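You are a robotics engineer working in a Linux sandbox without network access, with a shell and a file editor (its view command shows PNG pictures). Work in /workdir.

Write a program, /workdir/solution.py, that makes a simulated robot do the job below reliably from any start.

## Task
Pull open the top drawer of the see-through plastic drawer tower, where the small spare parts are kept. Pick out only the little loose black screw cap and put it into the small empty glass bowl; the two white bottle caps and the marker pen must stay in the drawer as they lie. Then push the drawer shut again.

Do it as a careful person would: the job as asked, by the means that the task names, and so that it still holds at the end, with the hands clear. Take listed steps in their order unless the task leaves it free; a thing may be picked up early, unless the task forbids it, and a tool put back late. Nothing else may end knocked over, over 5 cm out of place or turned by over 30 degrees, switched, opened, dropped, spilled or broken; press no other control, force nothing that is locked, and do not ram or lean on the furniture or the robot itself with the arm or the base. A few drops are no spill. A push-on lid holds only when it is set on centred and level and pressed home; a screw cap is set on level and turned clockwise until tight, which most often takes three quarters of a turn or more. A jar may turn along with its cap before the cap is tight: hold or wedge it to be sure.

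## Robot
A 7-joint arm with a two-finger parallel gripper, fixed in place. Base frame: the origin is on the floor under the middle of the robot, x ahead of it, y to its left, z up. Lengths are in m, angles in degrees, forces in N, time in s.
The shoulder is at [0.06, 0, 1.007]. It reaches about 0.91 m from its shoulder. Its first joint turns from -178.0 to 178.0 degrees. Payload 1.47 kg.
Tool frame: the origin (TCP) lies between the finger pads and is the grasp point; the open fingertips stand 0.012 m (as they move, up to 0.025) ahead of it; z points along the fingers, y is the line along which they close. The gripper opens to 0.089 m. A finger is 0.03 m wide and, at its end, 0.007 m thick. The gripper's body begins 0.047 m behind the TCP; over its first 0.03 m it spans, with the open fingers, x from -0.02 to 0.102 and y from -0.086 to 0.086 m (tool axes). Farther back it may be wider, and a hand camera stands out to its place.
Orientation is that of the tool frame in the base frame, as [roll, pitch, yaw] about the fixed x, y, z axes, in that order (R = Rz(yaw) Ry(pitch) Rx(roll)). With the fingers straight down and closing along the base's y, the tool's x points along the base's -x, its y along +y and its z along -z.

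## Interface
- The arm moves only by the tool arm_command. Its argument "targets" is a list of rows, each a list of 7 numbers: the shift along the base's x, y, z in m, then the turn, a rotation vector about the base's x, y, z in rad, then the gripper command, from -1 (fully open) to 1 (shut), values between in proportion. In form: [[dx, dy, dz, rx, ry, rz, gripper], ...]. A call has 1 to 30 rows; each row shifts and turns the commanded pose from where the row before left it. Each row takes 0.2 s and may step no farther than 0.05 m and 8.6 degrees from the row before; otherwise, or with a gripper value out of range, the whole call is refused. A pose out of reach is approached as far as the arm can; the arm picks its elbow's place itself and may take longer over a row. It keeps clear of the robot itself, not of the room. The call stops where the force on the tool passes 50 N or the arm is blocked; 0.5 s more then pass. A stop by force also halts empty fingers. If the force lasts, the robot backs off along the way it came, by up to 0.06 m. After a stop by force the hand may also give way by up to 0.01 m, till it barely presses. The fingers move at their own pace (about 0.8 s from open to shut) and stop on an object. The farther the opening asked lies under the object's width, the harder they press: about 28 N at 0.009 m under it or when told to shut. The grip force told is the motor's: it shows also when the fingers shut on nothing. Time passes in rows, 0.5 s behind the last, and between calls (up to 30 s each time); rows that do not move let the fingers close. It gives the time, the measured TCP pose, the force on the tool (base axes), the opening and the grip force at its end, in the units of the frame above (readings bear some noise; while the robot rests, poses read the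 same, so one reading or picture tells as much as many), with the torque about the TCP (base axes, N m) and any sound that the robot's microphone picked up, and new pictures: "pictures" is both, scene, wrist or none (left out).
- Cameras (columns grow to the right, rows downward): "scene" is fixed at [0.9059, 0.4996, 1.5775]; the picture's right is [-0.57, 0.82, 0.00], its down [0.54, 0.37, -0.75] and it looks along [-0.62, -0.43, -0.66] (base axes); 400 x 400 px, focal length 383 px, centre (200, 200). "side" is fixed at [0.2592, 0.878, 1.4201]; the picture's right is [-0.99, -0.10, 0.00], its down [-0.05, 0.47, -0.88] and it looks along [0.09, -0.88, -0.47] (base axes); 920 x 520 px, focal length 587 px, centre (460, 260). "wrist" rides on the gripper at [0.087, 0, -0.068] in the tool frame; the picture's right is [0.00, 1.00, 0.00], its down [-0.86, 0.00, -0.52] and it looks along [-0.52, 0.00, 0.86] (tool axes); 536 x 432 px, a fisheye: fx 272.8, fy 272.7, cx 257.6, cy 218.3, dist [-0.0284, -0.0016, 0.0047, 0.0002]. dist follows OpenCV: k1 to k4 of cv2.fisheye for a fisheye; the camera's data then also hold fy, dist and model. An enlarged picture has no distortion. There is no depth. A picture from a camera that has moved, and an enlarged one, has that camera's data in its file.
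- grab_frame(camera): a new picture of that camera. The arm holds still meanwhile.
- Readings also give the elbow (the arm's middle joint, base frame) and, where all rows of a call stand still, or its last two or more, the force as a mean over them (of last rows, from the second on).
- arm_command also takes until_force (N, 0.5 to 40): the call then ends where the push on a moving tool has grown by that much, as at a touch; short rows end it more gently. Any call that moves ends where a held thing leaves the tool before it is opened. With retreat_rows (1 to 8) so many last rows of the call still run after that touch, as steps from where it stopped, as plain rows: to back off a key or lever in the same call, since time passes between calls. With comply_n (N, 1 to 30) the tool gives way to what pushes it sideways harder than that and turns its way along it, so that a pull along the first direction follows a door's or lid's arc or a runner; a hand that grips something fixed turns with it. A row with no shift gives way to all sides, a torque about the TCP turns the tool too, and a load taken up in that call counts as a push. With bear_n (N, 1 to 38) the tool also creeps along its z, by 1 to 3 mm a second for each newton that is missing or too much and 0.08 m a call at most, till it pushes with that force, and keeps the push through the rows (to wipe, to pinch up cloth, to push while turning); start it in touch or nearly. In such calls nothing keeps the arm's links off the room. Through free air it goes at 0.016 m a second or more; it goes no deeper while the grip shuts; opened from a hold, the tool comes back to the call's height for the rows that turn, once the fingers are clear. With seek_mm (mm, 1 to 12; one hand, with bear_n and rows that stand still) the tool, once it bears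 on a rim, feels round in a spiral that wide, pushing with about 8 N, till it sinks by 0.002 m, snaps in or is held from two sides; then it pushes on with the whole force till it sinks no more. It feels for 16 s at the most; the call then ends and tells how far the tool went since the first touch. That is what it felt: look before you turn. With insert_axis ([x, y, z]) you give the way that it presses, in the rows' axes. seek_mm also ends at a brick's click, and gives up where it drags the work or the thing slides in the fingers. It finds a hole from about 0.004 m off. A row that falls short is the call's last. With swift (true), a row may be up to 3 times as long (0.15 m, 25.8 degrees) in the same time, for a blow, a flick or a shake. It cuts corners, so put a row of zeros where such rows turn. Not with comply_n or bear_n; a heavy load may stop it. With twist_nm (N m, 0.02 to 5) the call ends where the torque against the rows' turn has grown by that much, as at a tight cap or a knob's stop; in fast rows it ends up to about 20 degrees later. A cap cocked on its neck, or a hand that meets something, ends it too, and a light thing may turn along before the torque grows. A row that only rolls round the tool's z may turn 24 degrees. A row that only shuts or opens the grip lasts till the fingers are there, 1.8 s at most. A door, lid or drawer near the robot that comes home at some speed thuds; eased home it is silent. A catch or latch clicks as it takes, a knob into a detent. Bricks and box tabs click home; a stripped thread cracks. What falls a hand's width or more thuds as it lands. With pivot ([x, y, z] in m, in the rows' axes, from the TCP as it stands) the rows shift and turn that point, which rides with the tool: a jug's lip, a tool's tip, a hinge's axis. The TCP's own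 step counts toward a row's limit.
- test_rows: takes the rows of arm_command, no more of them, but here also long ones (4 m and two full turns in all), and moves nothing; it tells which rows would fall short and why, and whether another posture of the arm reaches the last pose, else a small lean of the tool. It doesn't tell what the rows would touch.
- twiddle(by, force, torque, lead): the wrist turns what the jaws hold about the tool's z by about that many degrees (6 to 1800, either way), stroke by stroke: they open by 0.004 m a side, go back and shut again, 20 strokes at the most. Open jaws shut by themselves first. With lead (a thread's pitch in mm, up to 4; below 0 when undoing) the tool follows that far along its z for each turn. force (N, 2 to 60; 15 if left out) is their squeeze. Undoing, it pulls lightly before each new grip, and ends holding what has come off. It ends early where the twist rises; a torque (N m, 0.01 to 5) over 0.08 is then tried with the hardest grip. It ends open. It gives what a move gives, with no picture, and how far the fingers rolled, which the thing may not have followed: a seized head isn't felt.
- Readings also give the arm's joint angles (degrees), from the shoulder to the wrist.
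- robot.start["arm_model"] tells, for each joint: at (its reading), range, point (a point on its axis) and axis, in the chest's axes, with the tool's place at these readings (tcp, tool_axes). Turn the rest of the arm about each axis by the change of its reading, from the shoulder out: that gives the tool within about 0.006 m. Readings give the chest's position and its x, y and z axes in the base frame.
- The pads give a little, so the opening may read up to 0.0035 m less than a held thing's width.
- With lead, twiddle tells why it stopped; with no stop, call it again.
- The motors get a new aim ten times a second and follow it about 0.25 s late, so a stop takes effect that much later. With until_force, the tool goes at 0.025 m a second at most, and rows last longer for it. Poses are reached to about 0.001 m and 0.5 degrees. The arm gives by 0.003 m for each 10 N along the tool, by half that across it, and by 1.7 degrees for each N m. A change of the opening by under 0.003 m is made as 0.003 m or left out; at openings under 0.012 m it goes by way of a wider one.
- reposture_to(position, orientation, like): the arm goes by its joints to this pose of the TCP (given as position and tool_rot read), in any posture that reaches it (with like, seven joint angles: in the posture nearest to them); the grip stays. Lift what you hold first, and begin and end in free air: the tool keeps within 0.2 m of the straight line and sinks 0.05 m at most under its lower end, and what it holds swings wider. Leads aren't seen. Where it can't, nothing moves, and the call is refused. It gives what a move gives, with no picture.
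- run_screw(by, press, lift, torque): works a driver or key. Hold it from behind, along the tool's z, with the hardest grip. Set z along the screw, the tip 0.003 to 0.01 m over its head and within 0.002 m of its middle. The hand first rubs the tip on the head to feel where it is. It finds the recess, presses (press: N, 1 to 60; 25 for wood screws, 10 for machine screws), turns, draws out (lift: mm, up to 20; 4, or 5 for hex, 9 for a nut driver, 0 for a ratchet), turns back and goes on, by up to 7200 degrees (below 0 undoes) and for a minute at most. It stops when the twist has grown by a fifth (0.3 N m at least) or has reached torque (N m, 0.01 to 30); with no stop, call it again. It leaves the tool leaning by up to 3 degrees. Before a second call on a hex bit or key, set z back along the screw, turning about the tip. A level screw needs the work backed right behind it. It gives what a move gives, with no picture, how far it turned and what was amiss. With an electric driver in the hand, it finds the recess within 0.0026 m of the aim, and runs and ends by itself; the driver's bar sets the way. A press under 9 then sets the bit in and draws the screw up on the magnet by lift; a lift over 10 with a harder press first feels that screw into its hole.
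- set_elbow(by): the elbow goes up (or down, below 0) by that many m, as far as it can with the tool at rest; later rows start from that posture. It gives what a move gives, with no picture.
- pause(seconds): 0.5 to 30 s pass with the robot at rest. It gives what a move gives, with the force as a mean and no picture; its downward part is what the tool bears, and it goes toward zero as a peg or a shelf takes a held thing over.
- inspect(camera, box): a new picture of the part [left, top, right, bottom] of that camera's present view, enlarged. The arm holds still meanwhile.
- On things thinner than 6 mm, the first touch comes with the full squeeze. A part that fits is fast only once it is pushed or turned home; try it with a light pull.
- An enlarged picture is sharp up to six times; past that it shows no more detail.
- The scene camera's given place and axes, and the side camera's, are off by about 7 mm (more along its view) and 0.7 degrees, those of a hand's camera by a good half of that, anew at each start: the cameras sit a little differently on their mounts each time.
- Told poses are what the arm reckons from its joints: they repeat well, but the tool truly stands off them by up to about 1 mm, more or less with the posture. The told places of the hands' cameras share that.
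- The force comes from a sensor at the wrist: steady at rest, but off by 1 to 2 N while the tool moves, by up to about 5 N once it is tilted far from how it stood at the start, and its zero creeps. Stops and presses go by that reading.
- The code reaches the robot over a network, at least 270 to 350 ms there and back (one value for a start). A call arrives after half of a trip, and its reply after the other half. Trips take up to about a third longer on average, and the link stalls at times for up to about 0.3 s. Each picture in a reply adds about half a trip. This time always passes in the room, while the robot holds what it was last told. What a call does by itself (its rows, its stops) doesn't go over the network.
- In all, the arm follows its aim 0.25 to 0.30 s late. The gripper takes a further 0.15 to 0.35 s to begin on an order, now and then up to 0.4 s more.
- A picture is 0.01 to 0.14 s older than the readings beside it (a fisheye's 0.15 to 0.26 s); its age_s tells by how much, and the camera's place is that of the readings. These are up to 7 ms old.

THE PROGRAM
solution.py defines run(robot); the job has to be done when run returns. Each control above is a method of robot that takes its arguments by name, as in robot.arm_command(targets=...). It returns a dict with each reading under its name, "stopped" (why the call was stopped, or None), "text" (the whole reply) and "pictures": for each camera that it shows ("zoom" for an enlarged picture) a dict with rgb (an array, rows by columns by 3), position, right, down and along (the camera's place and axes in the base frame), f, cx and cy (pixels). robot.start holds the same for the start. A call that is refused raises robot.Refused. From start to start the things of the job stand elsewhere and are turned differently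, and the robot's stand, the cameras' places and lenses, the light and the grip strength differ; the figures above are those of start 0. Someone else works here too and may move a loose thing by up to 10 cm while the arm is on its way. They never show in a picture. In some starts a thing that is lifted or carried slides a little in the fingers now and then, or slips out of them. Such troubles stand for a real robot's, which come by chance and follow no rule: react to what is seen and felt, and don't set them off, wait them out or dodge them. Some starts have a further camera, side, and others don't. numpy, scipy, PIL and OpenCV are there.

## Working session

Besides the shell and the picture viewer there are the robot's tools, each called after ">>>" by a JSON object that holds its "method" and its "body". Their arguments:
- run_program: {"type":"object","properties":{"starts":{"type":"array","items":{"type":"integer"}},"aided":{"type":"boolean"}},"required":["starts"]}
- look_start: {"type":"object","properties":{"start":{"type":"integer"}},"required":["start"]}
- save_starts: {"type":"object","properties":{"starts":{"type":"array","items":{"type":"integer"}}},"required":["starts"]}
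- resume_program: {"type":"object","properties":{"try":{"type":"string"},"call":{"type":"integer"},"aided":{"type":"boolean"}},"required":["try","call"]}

Start 0 reads:
time_s: 0.0
position: [0.1501, 0.3618, 1.2356]
tool_rot: [179.9, 0.0, 179.9]
ft_force: [0.0, 0.0, 0.0]
wrist_torque: [0.0, 0.0, 0.0]
width: 0.0887
finger_force: 0.0
joint angles: [74.3, -11.4, 1.4, 83.8, 0.3, 107.6, -104.2]
elbow: [0.057, -0.006, 1.305]
chest position: [0.0002, 0.0001, 1.007]
chest axes: [[1.0, 0.0, 0.0], [0.0, 1.0, 0.0], [0.0, 0.0, 1.0]]
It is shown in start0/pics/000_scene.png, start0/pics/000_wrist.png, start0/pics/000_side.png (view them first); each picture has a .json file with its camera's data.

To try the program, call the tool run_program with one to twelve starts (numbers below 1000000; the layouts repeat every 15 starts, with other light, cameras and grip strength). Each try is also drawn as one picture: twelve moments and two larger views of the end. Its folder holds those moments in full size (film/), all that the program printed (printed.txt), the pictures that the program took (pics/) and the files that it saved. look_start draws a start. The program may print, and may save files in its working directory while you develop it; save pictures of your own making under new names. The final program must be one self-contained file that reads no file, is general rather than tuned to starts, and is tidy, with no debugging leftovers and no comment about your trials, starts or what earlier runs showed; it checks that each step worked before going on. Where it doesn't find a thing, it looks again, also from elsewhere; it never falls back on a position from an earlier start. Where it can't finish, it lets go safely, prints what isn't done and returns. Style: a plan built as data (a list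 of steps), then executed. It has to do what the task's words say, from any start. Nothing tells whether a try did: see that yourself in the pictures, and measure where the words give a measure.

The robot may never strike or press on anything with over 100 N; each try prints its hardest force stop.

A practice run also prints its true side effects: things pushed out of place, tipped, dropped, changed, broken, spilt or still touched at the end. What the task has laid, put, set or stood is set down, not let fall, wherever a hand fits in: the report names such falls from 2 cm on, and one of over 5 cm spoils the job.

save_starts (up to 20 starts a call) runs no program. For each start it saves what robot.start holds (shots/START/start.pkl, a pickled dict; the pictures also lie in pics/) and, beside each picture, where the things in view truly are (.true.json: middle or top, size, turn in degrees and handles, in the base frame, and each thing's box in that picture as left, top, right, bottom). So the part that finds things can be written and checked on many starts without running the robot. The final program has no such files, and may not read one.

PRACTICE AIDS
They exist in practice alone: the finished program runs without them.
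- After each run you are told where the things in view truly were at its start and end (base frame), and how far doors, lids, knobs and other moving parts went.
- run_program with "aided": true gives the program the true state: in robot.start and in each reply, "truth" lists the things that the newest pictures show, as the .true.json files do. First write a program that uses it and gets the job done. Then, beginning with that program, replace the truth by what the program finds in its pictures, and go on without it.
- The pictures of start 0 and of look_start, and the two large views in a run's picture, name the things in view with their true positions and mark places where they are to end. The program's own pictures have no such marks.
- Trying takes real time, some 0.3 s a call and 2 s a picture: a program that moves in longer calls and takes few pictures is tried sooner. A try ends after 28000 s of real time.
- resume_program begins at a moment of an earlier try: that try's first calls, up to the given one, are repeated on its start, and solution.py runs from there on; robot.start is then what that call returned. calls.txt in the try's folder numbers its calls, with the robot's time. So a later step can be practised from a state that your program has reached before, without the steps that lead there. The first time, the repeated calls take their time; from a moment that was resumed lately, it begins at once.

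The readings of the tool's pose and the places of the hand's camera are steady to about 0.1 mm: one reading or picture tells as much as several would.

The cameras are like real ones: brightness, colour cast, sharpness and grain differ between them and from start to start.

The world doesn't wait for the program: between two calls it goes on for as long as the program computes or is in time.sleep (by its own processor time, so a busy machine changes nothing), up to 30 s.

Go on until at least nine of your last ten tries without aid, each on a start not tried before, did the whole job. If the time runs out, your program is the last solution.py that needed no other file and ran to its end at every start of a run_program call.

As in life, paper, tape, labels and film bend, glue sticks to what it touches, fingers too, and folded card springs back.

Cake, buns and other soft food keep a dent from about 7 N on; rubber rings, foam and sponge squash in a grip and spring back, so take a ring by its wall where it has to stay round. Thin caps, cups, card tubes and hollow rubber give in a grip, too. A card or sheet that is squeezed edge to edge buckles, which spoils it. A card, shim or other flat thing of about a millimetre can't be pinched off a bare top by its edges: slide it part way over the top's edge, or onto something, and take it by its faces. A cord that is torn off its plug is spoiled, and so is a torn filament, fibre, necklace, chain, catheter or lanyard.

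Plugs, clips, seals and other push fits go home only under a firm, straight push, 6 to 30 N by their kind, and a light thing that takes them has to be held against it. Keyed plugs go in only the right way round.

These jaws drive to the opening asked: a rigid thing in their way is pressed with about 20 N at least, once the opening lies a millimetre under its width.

```bash
cd /workdir; ls -laR . | head -50; cat start0/pics/*.json; nproc; free -g; python3 -c "import cv2, scipy, numpy, sys; print(cv2.__version__, scipy.__version__, numpy.__version__, sys.version)"; pip list 2>/dev/null
```

```text
.:
total 16
drwxr-xr-x  4 agent agent 4096 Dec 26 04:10 .
drwxr-xr-x 22 root  root  4096 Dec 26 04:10 ..
drwxr-xr-x  2 agent agent 4096 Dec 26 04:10 pics
drwxr-xr-x  3 agent agent 4096 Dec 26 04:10 start0

./pics:
total 8
drwxr-xr-x 2 agent agent 4096 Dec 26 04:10 .
drwxr-xr-x 4 agent agent 4096 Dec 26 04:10 ..

./start0:
total 12
drwxr-xr-x 3 agent agent 4096 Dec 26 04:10 .
drwxr-xr-x 4 agent agent 4096 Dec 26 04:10 ..
drwxr-xr-x 2 agent agent 4096 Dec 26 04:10 pics

./start0/pics:
total 1152
drwxr-xr-x 2 agent agent   4096 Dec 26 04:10 .
drwxr-xr-x 3 agent agent   4096 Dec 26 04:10 ..
-rw-r--r-- 1 agent agent    198 Jan  1  1970 000_scene.json
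-rw-r--r-- 1 agent agent 224026 Jan  1  1970 000_scene.png
-rw-r--r-- 1 agent agent    196 Jan  1  1970 000_side.json
-rw-r--r-- 1 agent agent 678929 Jan  1  1970 000_side.png
-rw-r--r-- 1 agent agent    271 Jan  1  1970 000_wrist.json
-rw-r--r-- 1 agent agent 250021 Jan  1  1970 000_wrist.png
{"position": [0.9059, 0.4996, 1.5775], "right": [-0.5693, 0.8222, 0.0], "down": [0.5415, 0.3749, -0.7524], "along": [-0.6186, -0.4283, -0.6587], "f": 383.0, "cx": 200.0, "cy": 200.0, "age_s": 0.079}{"position": [0.2592, 0.878, 1.4201], "right": [-0.9945, -0.105, 0.0], "down": [-0.0495, 0.4686, -0.882], "along": [0.0926, -0.8771, -0.4712], "f": 586.7, "cx": 460.0, "cy": 260.0, "age_s": 0.087}{"position": [0.0643, 0.3619, 1.302], "right": [0.0011, 1.0, 0.0014], "down": [0.8552, -0.0017, 0.5184], "along": [0.5184, 0.0007, -0.8552], "f": 272.8, "cx": 257.6, "cy": 218.3, "fy": 272.7, "dist": [-0.0284, -0.0016, 0.0047, 0.0002], "model": "fisheye", "age_s": 0.162}2
               total        used        free      shared  buff/cache   available
Mem:               3           0           3           0           0           3
Swap:              0           0           0
4.12.0 1.16.1 2.3.5 3.13.15 (main, Aug  5 2026, 12:25:43) [GCC 15.3.0]
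```

View /workdir/start0/pics/000_scene.png

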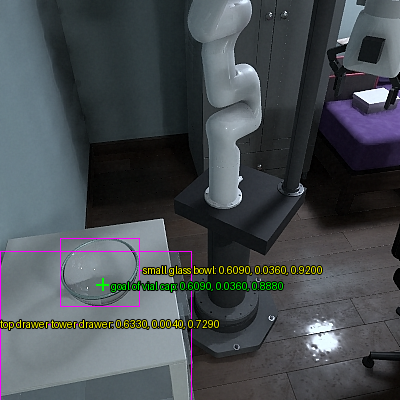

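View /workdir/start0/pics/000_wrist.png

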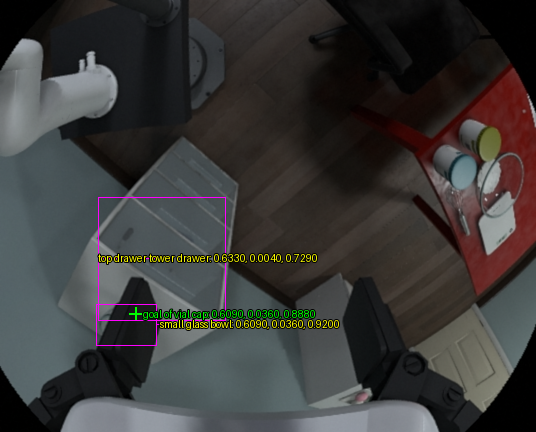

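View /workdir/start0/pics/000_side.png

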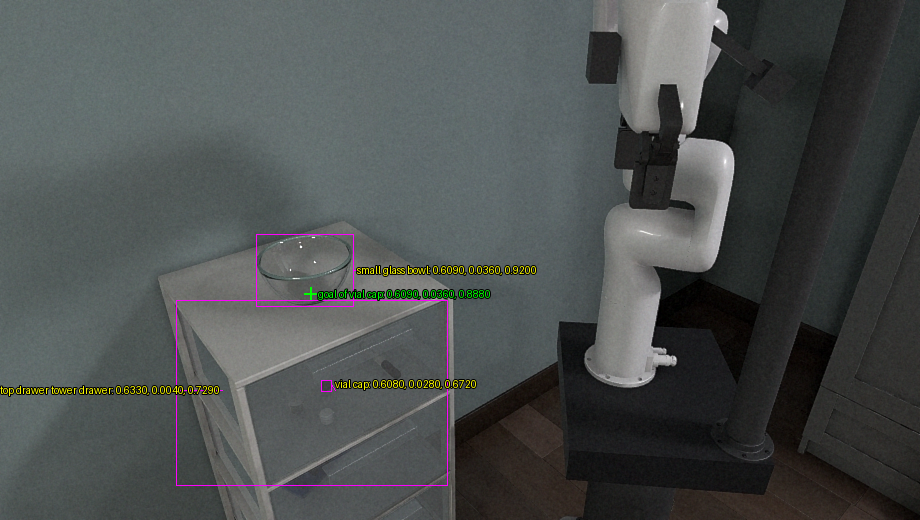

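>>> {"method": "save_starts", "body": {"starts": [0,1,2,3,4,5,6,7,8,9,10,11,12,13,14]}}

```text
shots/0: start.pkl, pics/000_scene.true.json, pics/000_wrist.true.json, pics/000_side.true.json
shots/1: start.pkl, pics/000_scene.true.json, pics/000_wrist.true.json, pics/000_side.true.json
shots/2: start.pkl, pics/000_scene.true.json, pics/000_wrist.true.json, pics/000_side.true.json
shots/3: start.pkl, pics/000_scene.true.json, pics/000_wrist.true.json, pics/000_side.true.json
shots/4: start.pkl, pics/000_scene.true.json, pics/000_wrist.true.json, pics/000_side.true.json
shots/5: start.pkl, pics/000_scene.true.json, pics/000_wrist.true.json, pics/000_side.true.json
shots/6: start.pkl, pics/000_scene.true.json, pics/000_wrist.true.json, pics/000_side.true.json
shots/7: start.pkl, pics/000_scene.true.json, pics/000_wrist.true.json, pics/000_side.true.json
shots/8: start.pkl, pics/000_scene.true.json, pics/000_wrist.true.json, pics/000_side.true.json
shots/9: start.pkl, pics/000_scene.true.json, pics/000_wrist.true.json, pics/000_side.true.json
shots/10: start.pkl, pics/000_scene.true.json, pics/000_wrist.true.json, pics/000_side.true.json
shots/11: start.pkl, pics/000_scene.true.json, pics/000_wrist.true.json, pics/000_side.true.json
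shots/12: start.pkl, pics/000_scene.true.json, pics/000_wrist.true.json, pics/000_side.true.json
shots/13: start.pkl, pics/000_scene.true.json, pics/000_wrist.true.json, pics/000_side.true.json
shots/14: start.pkl, pics/000_scene.true.json, pics/000_wrist.true.json, pics/000_side.true.json
```

```bash
cd /workdir; ls shots/0 shots/0/pics; for f in shots/0/pics/*.true.json; do echo $f; cat $f; echo; done; python3 -c "
import pickle
d=pickle.load(open('shots/0/start.pkl','rb'))
for k,v in d.items():
    if k=='pictures':
        for c,p in v.items(): print(c,{a:(b if a!='rgb' else b.shape) for a,b in p.items()})
    else: print(k,':',v)
"
```

```text
shots/0:
pics
start.pkl

shots/0/pics:
000_scene.json
000_scene.png
000_scene.true.json
000_side.json
000_side.png
000_side.true.json
000_wrist.json
000_wrist.png
000_wrist.true.json
shots/0/pics/000_scene.true.json
{"time_s": 0.0, "things": [{"name": "top drawer tower drawer", "centre": [0.633, 0.004, 0.729], "handles": [[0.484, 0.152, 0.845]], "moves": "slides", "axis": [-0.71, 0.71, 0.0], "now": 0.0, "shut_open": [0.0, 0.304], "box": [0, 251, 191, 400]}, {"name": "vial cap", "centre": [0.608, 0.028, 0.672], "size": [0.018, 0.018, 0.012], "yaw": 135.0, "tilt": 0, "foot_top_z": [0.665, 0.678]}, {"name": "small glass bowl", "centre": [0.609, 0.036, 0.92], "size": [0.156, 0.156, 0.079], "yaw": -110.0, "tilt": 0, "foot_top_z": [0.88, 0.959], "box": [60, 238, 139, 306]}]}
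shots/0/pics/000_side.true.json
{"time_s": 0.0, "things": [{"name": "top drawer tower drawer", "centre": [0.633, 0.004, 0.729], "handles": [[0.484, 0.152, 0.845]], "moves": "slides", "axis": [-0.71, 0.71, 0.0], "now": 0.0, "shut_open": [0.0, 0.304], "box": [176, 300, 447, 485]}, {"name": "vial cap", "centre": [0.608, 0.028, 0.672], "size": [0.018, 0.018, 0.012], "yaw": 135.0, "tilt": 0, "foot_top_z": [0.665, 0.678], "box": [321, 380, 331, 391]}, {"name": "small glass bowl", "centre": [0.609, 0.036, 0.92], "size": [0.156, 0.156, 0.079], "yaw": -110.0, "tilt": 0, "foot_top_z": [0.88, 0.959], "box": [256, 234, 353, 306]}]}
shots/0/pics/000_wrist.true.json
{"time_s": 0.0, "things": [{"name": "top drawer tower drawer", "centre": [0.633, 0.004, 0.729], "handles": [[0.484, 0.152, 0.845]], "moves": "slides", "axis": [-0.71, 0.71, 0.0], "now": 0.0, "shut_open": [0.0, 0.304], "box": [98, 197, 225, 320]}, {"name": "vial cap", "centre": [0.608, 0.028, 0.672], "size": [0.018, 0.018, 0.012], "yaw": 135.0, "tilt": 0, "foot_top_z": [0.665, 0.678]}, {"name": "small glass bowl", "centre": [0.609, 0.036, 0.92], "size": [0.156, 0.156, 0.079], "yaw": -110.0, "tilt": 0, "foot_top_z": [0.88, 0.959], "box": [96, 304, 156, 345]}]}
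stopped : None
text : time_s: 0.0
position: [0.1501, 0.3618, 1.2356]
tool_rot: [179.9, 0.0, 179.9]
ft_force: [0.0, 0.0, 0.0]
wrist_torque: [0.0, 0.0, 0.0]
width: 0.0887
finger_force: 0.0
joint angles: [74.3, -11.4, 1.4, 83.8, 0.3, 107.6, -104.2]
elbow: [0.057, -0.006, 1.305]
chest position: [0.0002, 0.0001, 1.007]
chest axes: [[1.0, 0.0, 0.0], [0.0, 1.0, 0.0], [0.0, 0.0, 1.0]]
time_s : 0.0
position : [0.1501, 0.3618, 1.2356]
tool_rot : [179.9, 0.0, 179.9]
ft_force : [0.0, 0.0, 0.0]
wrist_torque : [0.0, 0.0, 0.0]
width : 0.0887
finger_force : 0.0
joint angles : [74.3, -11.4, 1.4, 83.8, 0.3, 107.6, -104.2]
elbow : [0.057, -0.006, 1.305]
chest position : [0.0002, 0.0001, 1.007]
chest axes : [[1.0, 0.0, 0.0], [0.0, 1.0, 0.0], [0.0, 0.0, 1.0]]
scene {'position': array([0.9059, 0.4996, 1.5775]), 'right': array([-0.5693,  0.8222,  0.    ]), 'down': array([ 0.5415,  0.3749, -0.7524]), 'along': array([-0.6186, -0.4283, -0.6587]), 'f': 383.0, 'cx': 200.0, 'cy': 200.0, 'age_s': 0.079, 'rgb': (400, 400, 3)}
wrist {'position': array([0.0643, 0.3619, 1.302 ]), 'right': array([0.0011, 1.    , 0.0014]), 'down': array([ 0.8552, -0.0017,  0.5184]), 'along': array([ 5.184e-01,  7.000e-04, -8.552e-01]), 'f': 272.8, 'cx': 257.6, 'cy': 218.3, 'fy': 272.7, 'dist': array([-0.0284, -0.0016,  0.0047,  0.0002]), 'model': 'fisheye', 'age_s': 0.162, 'rgb': (432, 536, 3)}
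side {'position': array([0.2592, 0.878 , 1.4201]), 'right': array([-0.9945, -0.105 ,  0.    ]), 'down': array([-0.0495,  0.4686, -0.882 ]), 'along': array([ 0.0926, -0.8771, -0.4712]), 'f': 586.7, 'cx': 460.0, 'cy': 260.0, 'age_s': 0.087, 'rgb': (520, 920, 3)}
arm_model : {'at': [74.29, -11.39, 1.4, 83.76, 0.28, 107.57, -104.17], 'range': [[-175.0, 175.0], [-116.0, 118.0], [-175.0, 175.0], [-3.0, 181.0], [-175.0, 175.0], [-95.0, 178.0], [-175.0, 175.0]], 'point': [[0.06, 0.0, 0.0], [0.06, 0.0, 0.0], [0.0443, -0.0557, 0.2872], [0.057, -0.0059, 0.2976], [0.1312, 0.2879, 0.4752], [0.1312, 0.2879, 0.4752], [0.15, 0.3616, 0.3783]], 'axis': [[0.0, 0.0, 1.0], [-0.9626, 0.2708, 0.0], [-0.0535, -0.1902, 0.9803], [-0.9688, 0.2477, -0.0048], [0.2346, 0.9237, 0.3029], [-0.9692, 0.2462, -0.0001], [0.0004, 0.001, -1.0]], 'slides': [False, False, False, False, False, False, False], 'tcp': [0.15, 0.3618, 0.2285], 'tool_axes': [[-1.0, 0.0014, -0.0004], [0.0014, 1.0, 0.001], [0.0004, 0.001, -1.0]]}
```

```bash
cd /workdir; python3 -c "
import pickle, json, numpy as np
from PIL import Image
for s in range(15):
    d=pickle.load(open(f'shots/{s}/start.pkl','rb'))
    print(s,d['position'],d['tool_rot'],d['chest position'],d['joint angles'], list(d['pictures']), d['arm_model']['point'][0])
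    for c,p in d['pictures'].items():
        if c!='wrist': print('    ',c,p['position'],p['along'],p['f'],p['rgb'].shape)
    seen={}
    for c in d['pictures']:
        for t in json.load(open(f'shots/{s}/pics/000_{c}.true.json'))['things']:
            t.pop('box',None); seen[t['name']]=t
    for t in seen.values(): print('    ',t)
for k in range(3):
    W=Image.new('RGB',(400+536+920,520*5))
    for i in range(5):
        d=pickle.load(open(f'shots/{k*5+i}/start.pkl','rb'))
        x=0
        for c in ['scene','wrist','side']:
            if c in d['pictures']:
                im=Image.fromarray(d['pictures'][c]['rgb']); W.paste(im,(x,520*i)); x+=im.width
    W.save(f'/tmp/m{k}.png')
"
```

```text
0 [0.1501, 0.3618, 1.2356] [179.9, 0.0, 179.9] [0.0002, 0.0001, 1.007] [74.3, -11.4, 1.4, 83.8, 0.3, 107.6, -104.2] ['scene', 'wrist', 'side'] [0.06, 0.0, 0.0]
     scene [0.9059 0.4996 1.5775] [-0.6186 -0.4283 -0.6587] 383.0 (400, 400, 3)
     side [0.2592 0.878  1.4201] [ 0.0926 -0.8771 -0.4712] 586.7 (520, 920, 3)
     {'name': 'top drawer tower drawer', 'centre': [0.633, 0.004, 0.729], 'handles': [[0.484, 0.152, 0.845]], 'moves': 'slides', 'axis': [-0.71, 0.71, 0.0], 'now': 0.0, 'shut_open': [0.0, 0.304]}
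     {'name': 'vial cap', 'centre': [0.608, 0.028, 0.672], 'size': [0.018, 0.018, 0.012], 'yaw': 135.0, 'tilt': 0, 'foot_top_z': [0.665, 0.678]}
     {'name': 'small glass bowl', 'centre': [0.609, 0.036, 0.92], 'size': [0.156, 0.156, 0.079], 'yaw': -110.0, 'tilt': 0, 'foot_top_z': [0.88, 0.959]}
1 [0.3746, 0.1152, 1.2468] [-180.0, 0.0, 179.9] [0.0001, 0.0, 1.0069] [85.2, -26.8, -40.1, 85.9, -18.6, 114.1, -139.4] ['scene', 'wrist', 'side'] [0.06, 0.0, 0.0]
     scene [-0.1885  0.9041  1.4641] [ 0.5622 -0.6567 -0.5026] 332.5 (400, 400, 3)
     side [ 0.586  -0.3672  1.4697] [-0.3017  0.8267 -0.4748] 714.3 (520, 920, 3)
     {'name': 'top drawer tower drawer', 'centre': [0.595, 0.4, 0.729], 'handles': [[0.385, 0.4, 0.845]], 'moves': 'slides', 'axis': [-1.0, 0.0, 0.0], 'now': 0.0, 'shut_open': [0.0, 0.304]}
     {'name': 'vial cap', 'centre': [0.546, 0.4, 0.672], 'size': [0.018, 0.018, 0.012], 'yaw': 180.0, 'tilt': 0, 'foot_top_z': [0.665, 0.678]}
     {'name': 'small glass bowl', 'centre': [0.616, 0.465, 0.92], 'size': [0.156, 0.156, 0.079], 'yaw': -57.0, 'tilt': 0, 'foot_top_z': [0.88, 0.959]}
2 [0.2131, 0.3401, 1.2338] [180.0, 0.2, -179.9] [-0.0, -0.0, 1.0069] [64.6, -11.6, 1.0, 84.3, 0.0, 107.2, -114.4] ['scene', 'wrist', 'side'] [0.06, 0.0, 0.0]
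     scene [ 0.5872 -0.1949  1.6967] [-0.3297  0.569  -0.7533] 430.4 (400, 400, 3)
     side [0.1639 0.8027 1.6966] [ 0.1219 -0.6416 -0.7573] 714.3 (520, 920, 3)
     {'name': 'top drawer tower drawer', 'centre': [0.595, 0.4, 0.729], 'handles': [[0.385, 0.4, 0.845]], 'moves': 'slides', 'axis': [-1.0, 0.0, 0.0], 'now': 0.0, 'shut_open': [0.0, 0.304]}
     {'name': 'small glass bowl', 'centre': [0.557, 0.279, 0.92], 'size': [0.156, 0.156, 0.079], 'yaw': -89.0, 'tilt': 0, 'foot_top_z': [0.88, 0.959]}
3 [0.0131, 0.3913, 1.2414] [-180.0, 0.0, 179.9] [0.0001, 0.0, 1.0072] [97.2, -6.5, -0.3, 77.6, -0.1, 108.8, -83.0] ['scene', 'wrist', 'side'] [0.06, 0.0, 0.0]
     scene [0.6003 0.9256 1.5634] [-0.3347 -0.6886 -0.6433] 423.6 (400, 400, 3)
     side [0.0364 1.0594 1.9527] [ 0.2005 -0.6211 -0.7577] 714.3 (520, 920, 3)
     {'name': 'top drawer tower drawer', 'centre': [0.595, 0.4, 0.729], 'handles': [[0.385, 0.4, 0.845]], 'moves': 'slides', 'axis': [-1.0, 0.0, 0.0], 'now': 0.0, 'shut_open': [0.0, 0.304]}
     {'name': 'small glass bowl', 'centre': [0.557, 0.312, 0.92], 'size': [0.156, 0.156, 0.079], 'yaw': 69.0, 'tilt': 0, 'foot_top_z': [0.88, 0.959]}
4 [0.3561, 0.1621, 1.2676] [-179.9, 0.0, 180.0] [-0.0001, -0.0001, 1.0069] [54.4, -15.0, -18.6, 79.9, -5.3, 114.3, -145.8] ['scene', 'wrist', 'side'] [0.06, 0.0, 0.0]
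     scene [0.634  0.7103 1.5768] [-0.1811 -0.7838 -0.594 ] 321.2 (400, 400, 3)
     side [1.1424 0.4944 1.966 ] [-0.4945 -0.3865 -0.7785] 714.3 (520, 920, 3)
     {'name': 'top drawer tower drawer', 'centre': [0.703, -0.138, 0.729], 'handles': [[0.555, 0.011, 0.845]], 'moves': 'slides', 'axis': [-0.71, 0.71, 0.0], 'now': 0.0, 'shut_open': [0.0, 0.304]}
     {'name': 'small glass bowl', 'centre': [0.782, -0.115, 0.92], 'size': [0.156, 0.156, 0.079], 'yaw': 177.0, 'tilt': 0, 'foot_top_z': [0.88, 0.959]}
5 [-0.0186, -0.32, 1.2709] [-180.0, 0.0, -180.0] [0.0, 0.0001, 1.007] [-102.6, -15.0, -0.9, 80.1, -0.3, 114.8, 76.5] ['scene', 'wrist', 'side'] [0.06, 0.0, 0.0]
     scene [ 0.7683 -0.1256  1.6215] [-0.6215 -0.3963 -0.6757] 448.7 (400, 400, 3)
     side [ 0.968  -0.9853  1.8676] [-0.6258  0.4006 -0.6692] 714.3 (520, 920, 3)
     {'name': 'top drawer tower drawer', 'centre': [0.145, -0.774, 0.729], 'handles': [[0.293, -0.626, 0.845]], 'moves': 'slides', 'axis': [0.71, 0.71, 0.0], 'now': 0.0, 'shut_open': [0.0, 0.304]}
     {'name': 'small glass bowl', 'centre': [0.222, -0.738, 0.92], 'size': [0.156, 0.156, 0.079], 'yaw': -98.0, 'tilt': 0, 'foot_top_z': [0.88, 0.959]}
6 [0.4834, 0.0437, 1.1787] [180.0, 0.1, -179.9] [0.0, -0.0, 1.0069] [104.7, -36.1, -63.6, 86.5, -33.8, 108.1, -145.5] ['scene', 'wrist', 'side'] [0.06, 0.0, 0.0]
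     scene [-0.0259  0.7851  1.6164] [ 0.4387 -0.582  -0.6847] 427.0 (400, 400, 3)
     side [0.8373 0.6892 1.6162] [-0.5433 -0.4514 -0.7079] 605.2 (520, 920, 3)
     {'name': 'top drawer tower drawer', 'centre': [0.633, 0.216, 0.729], 'handles': [[0.484, 0.364, 0.845]], 'moves': 'slides', 'axis': [-0.71, 0.71, 0.0], 'now': 0.0, 'shut_open': [0.0, 0.304]}
     {'name': 'small glass bowl', 'centre': [0.54, 0.224, 0.92], 'size': [0.156, 0.156, 0.079], 'yaw': -120.0, 'tilt': 0, 'foot_top_z': [0.88, 0.959]}
7 [0.3494, -0.1771, 1.2301] [179.9, 0.0, -179.9] [-0.0, -0.0001, 1.007] [-36.8, -18.1, 3.8, 90.8, 1.3, 107.3, 147.1] ['scene', 'wrist', 'side'] [0.06, 0.0, 0.0]
     scene [1.0482 0.1988 1.6664] [-0.5879 -0.1498 -0.7949] 378.1 (400, 400, 3)
     side [0.353  0.6481 1.667 ] [ 0.1432 -0.6804 -0.7187] 672.9 (520, 920, 3)
     {'name': 'top drawer tower drawer', 'centre': [0.739, -0.102, 0.729], 'handles': [[0.59, 0.046, 0.845]], 'moves': 'slides', 'axis': [-0.71, 0.71, 0.0], 'now': 0.0, 'shut_open': [0.0, 0.304]}
     {'name': 'small glass bowl', 'centre': [0.765, 0.028, 0.92], 'size': [0.156, 0.156, 0.079], 'yaw': 117.0, 'tilt': 0, 'foot_top_z': [0.88, 0.959]}
8 [0.2711, -0.2831, 1.1713] [180.0, 0.0, 180.0] [-0.0, -0.0, 1.0071] [-53.0, -20.5, -0.2, 103.5, -0.1, 97.0, 126.8] ['scene', 'wrist', 'side'] [0.06, 0.0, 0.0]
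     scene [ 0.9362 -0.358   1.7098] [-0.6321 -0.0176 -0.7747] 337.8 (400, 400, 3)
     side [-0.2987 -0.3119  1.5288] [ 0.8276  0.0464 -0.5593] 704.0 (520, 920, 3)
     {'name': 'top drawer tower drawer', 'centre': [0.4, -0.595, 0.729], 'handles': [[0.4, -0.385, 0.845]], 'moves': 'slides', 'axis': [0.0, 1.0, 0.0], 'now': 0.0, 'shut_open': [0.0, 0.304]}
     {'name': 'small glass bowl', 'centre': [0.479, -0.644, 0.92], 'size': [0.156, 0.156, 0.079], 'yaw': 139.0, 'tilt': 0, 'foot_top_z': [0.88, 0.959]}
9 [0.3558, -0.1496, 1.2356] [-179.9, -0.1, 180.0] [0.0002, 0.0002, 1.0071] [-38.2, -19.2, 7.9, 90.6, 2.6, 108.4, 150.1] ['scene', 'wrist', 'side'] [0.06, 0.0, 0.0]
     scene [0.7484 0.7157 1.4632] [-0.3711 -0.7888 -0.49  ] 325.4 (400, 400, 3)
     side [-0.1285 -0.4135  1.4631] [ 0.6784  0.5315 -0.5072] 602.2 (520, 920, 3)
     {'name': 'top drawer tower drawer', 'centre': [0.633, -0.138, 0.729], 'handles': [[0.484, 0.011, 0.845]], 'moves': 'slides', 'axis': [-0.71, 0.71, 0.0], 'now': 0.0, 'shut_open': [0.0, 0.304]}
     {'name': 'vial cap', 'centre': [0.602, -0.175, 0.672], 'size': [0.018, 0.018, 0.012], 'yaw': 135.0, 'tilt': 0, 'foot_top_z': [0.665, 0.678]}
     {'name': 'small glass bowl', 'centre': [0.692, -0.054, 0.92], 'size': [0.156, 0.156, 0.079], 'yaw': 22.0, 'tilt': 0, 'foot_top_z': [0.88, 0.959]}
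10 [0.3805, 0.0937, 1.1784] [180.0, 0.0, 180.0] [-0.0001, -0.0001, 1.0071] [67.0, -30.6, -32.7, 104.0, -16.3, 101.9, -145.3] ['scene', 'wrist', 'side'] [0.06, 0.0, 0.0]
     scene [1.1186 0.5327 1.4755] [-0.6237 -0.5703 -0.5346] 426.1 (400, 400, 3)
     side [ 0.0847 -0.7132  1.8411] [ 0.4338  0.6222 -0.6516] 714.3 (520, 920, 3)
     {'name': 'top drawer tower drawer', 'centre': [0.739, -0.173, 0.729], 'handles': [[0.59, -0.025, 0.845]], 'moves': 'slides', 'axis': [-0.71, 0.71, 0.0], 'now': 0.0, 'shut_open': [0.0, 0.304]}
     {'name': 'vial cap', 'centre': [0.791, -0.127, 0.672], 'size': [0.018, 0.018, 0.012], 'yaw': 135.0, 'tilt': 0, 'foot_top_z': [0.665, 0.678]}
     {'name': 'small glass bowl', 'centre': [0.767, -0.032, 0.92], 'size': [0.156, 0.156, 0.079], 'yaw': 67.0, 'tilt': 0, 'foot_top_z': [0.88, 0.959]}
11 [0.322, 0.2399, 1.2491] [180.0, 0.0, 179.9] [-0.0001, -0.0001, 1.007] [45.0, -13.0, -1.9, 82.6, -0.5, 110.4, -137.0] ['scene', 'wrist', 'side'] [0.06, 0.0, 0.0]
     scene [0.7649 0.569  1.6026] [-0.3874 -0.6601 -0.6435] 342.3 (400, 400, 3)
     side [ 0.0876 -0.6192  1.5857] [ 0.402   0.6912 -0.6005] 714.3 (520, 920, 3)
     {'name': 'top drawer tower drawer', 'centre': [0.703, -0.138, 0.729], 'handles': [[0.555, 0.011, 0.845]], 'moves': 'slides', 'axis': [-0.71, 0.71, 0.0], 'now': 0.0, 'shut_open': [0.0, 0.304]}
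     {'name': 'small glass bowl', 'centre': [0.659, -0.212, 0.92], 'size': [0.156, 0.156, 0.079], 'yaw': 109.0, 'tilt': 0, 'foot_top_z': [0.88, 0.959]}
12 [0.3892, 0.0412, 1.1989] [180.0, 0.0, 180.0] [0.0, 0.0, 1.007] [78.5, -37.1, -40.7, 98.5, -24.7, 109.6, -144.7] ['scene', 'wrist', 'side'] [0.06, 0.0, 0.0]
     scene [0.9547 0.1772 1.9145] [-0.6212  0.0381 -0.7827] 495.4 (400, 400, 3)
     side [0.9135 0.8085 1.7928] [-0.575  -0.4645 -0.6735] 714.3 (520, 920, 3)
     {'name': 'top drawer tower drawer', 'centre': [0.216, 0.491, 0.729], 'handles': [[0.364, 0.343, 0.845]], 'moves': 'slides', 'axis': [0.71, -0.71, 0.0], 'now': 0.0, 'shut_open': [0.0, 0.304]}
     {'name': 'small glass bowl', 'centre': [0.09, 0.498, 0.92], 'size': [0.156, 0.156, 0.079], 'yaw': -87.0, 'tilt': 0, 'foot_top_z': [0.88, 0.959]}
13 [0.134, 0.3674, 1.208] [-179.9, 0.0, -179.8] [0.0001, -0.0001, 1.0071] [77.4, -13.6, 1.0, 90.9, 0.2, 102.8, -101.8] ['scene', 'wrist', 'side'] [0.06, 0.0, 0.0]
     scene [ 0.62   -0.3989  1.4776] [-0.3     0.7921 -0.5316] 406.1 (400, 400, 3)
     side [1.1069 0.2916 1.4772] [-0.8169  0.0191 -0.5765] 584.7 (520, 920, 3)
     {'name': 'top drawer tower drawer', 'centre': [0.55, 0.545, 0.729], 'handles': [[0.55, 0.335, 0.845]], 'moves': 'slides', 'axis': [0.0, -1.0, 0.0], 'now': 0.0, 'shut_open': [0.0, 0.304]}
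     {'name': 'small glass bowl', 'centre': [0.448, 0.623, 0.92], 'size': [0.156, 0.156, 0.079], 'yaw': -71.0, 'tilt': 0, 'foot_top_z': [0.88, 0.959]}
14 [0.3807, -0.0172, 1.2393] [180.0, 0.0, -180.0] [0.0, 0.0002, 1.007] [78.0, -38.0, -41.4, 88.8, -27.6, 118.5, -150.8] ['scene', 'wrist', 'side'] [0.06, 0.0, 0.0]
     scene [1.0014 0.1312 1.6686] [-0.572  -0.2143 -0.7918] 398.2 (400, 400, 3)
     side [0.5495 0.5353 1.669 ] [-0.1526 -0.6527 -0.7421] 601.5 (520, 920, 3)
     {'name': 'top drawer tower drawer', 'centre': [0.703, -0.138, 0.729], 'handles': [[0.555, 0.011, 0.845]], 'moves': 'slides', 'axis': [-0.71, 0.71, 0.0], 'now': 0.0, 'shut_open': [0.0, 0.304]}
     {'name': 'small glass bowl', 'centre': [0.699, -0.211, 0.92], 'size': [0.156, 0.156, 0.079], 'yaw': 82.0, 'tilt': 0, 'foot_top_z': [0.88, 0.959]}
```

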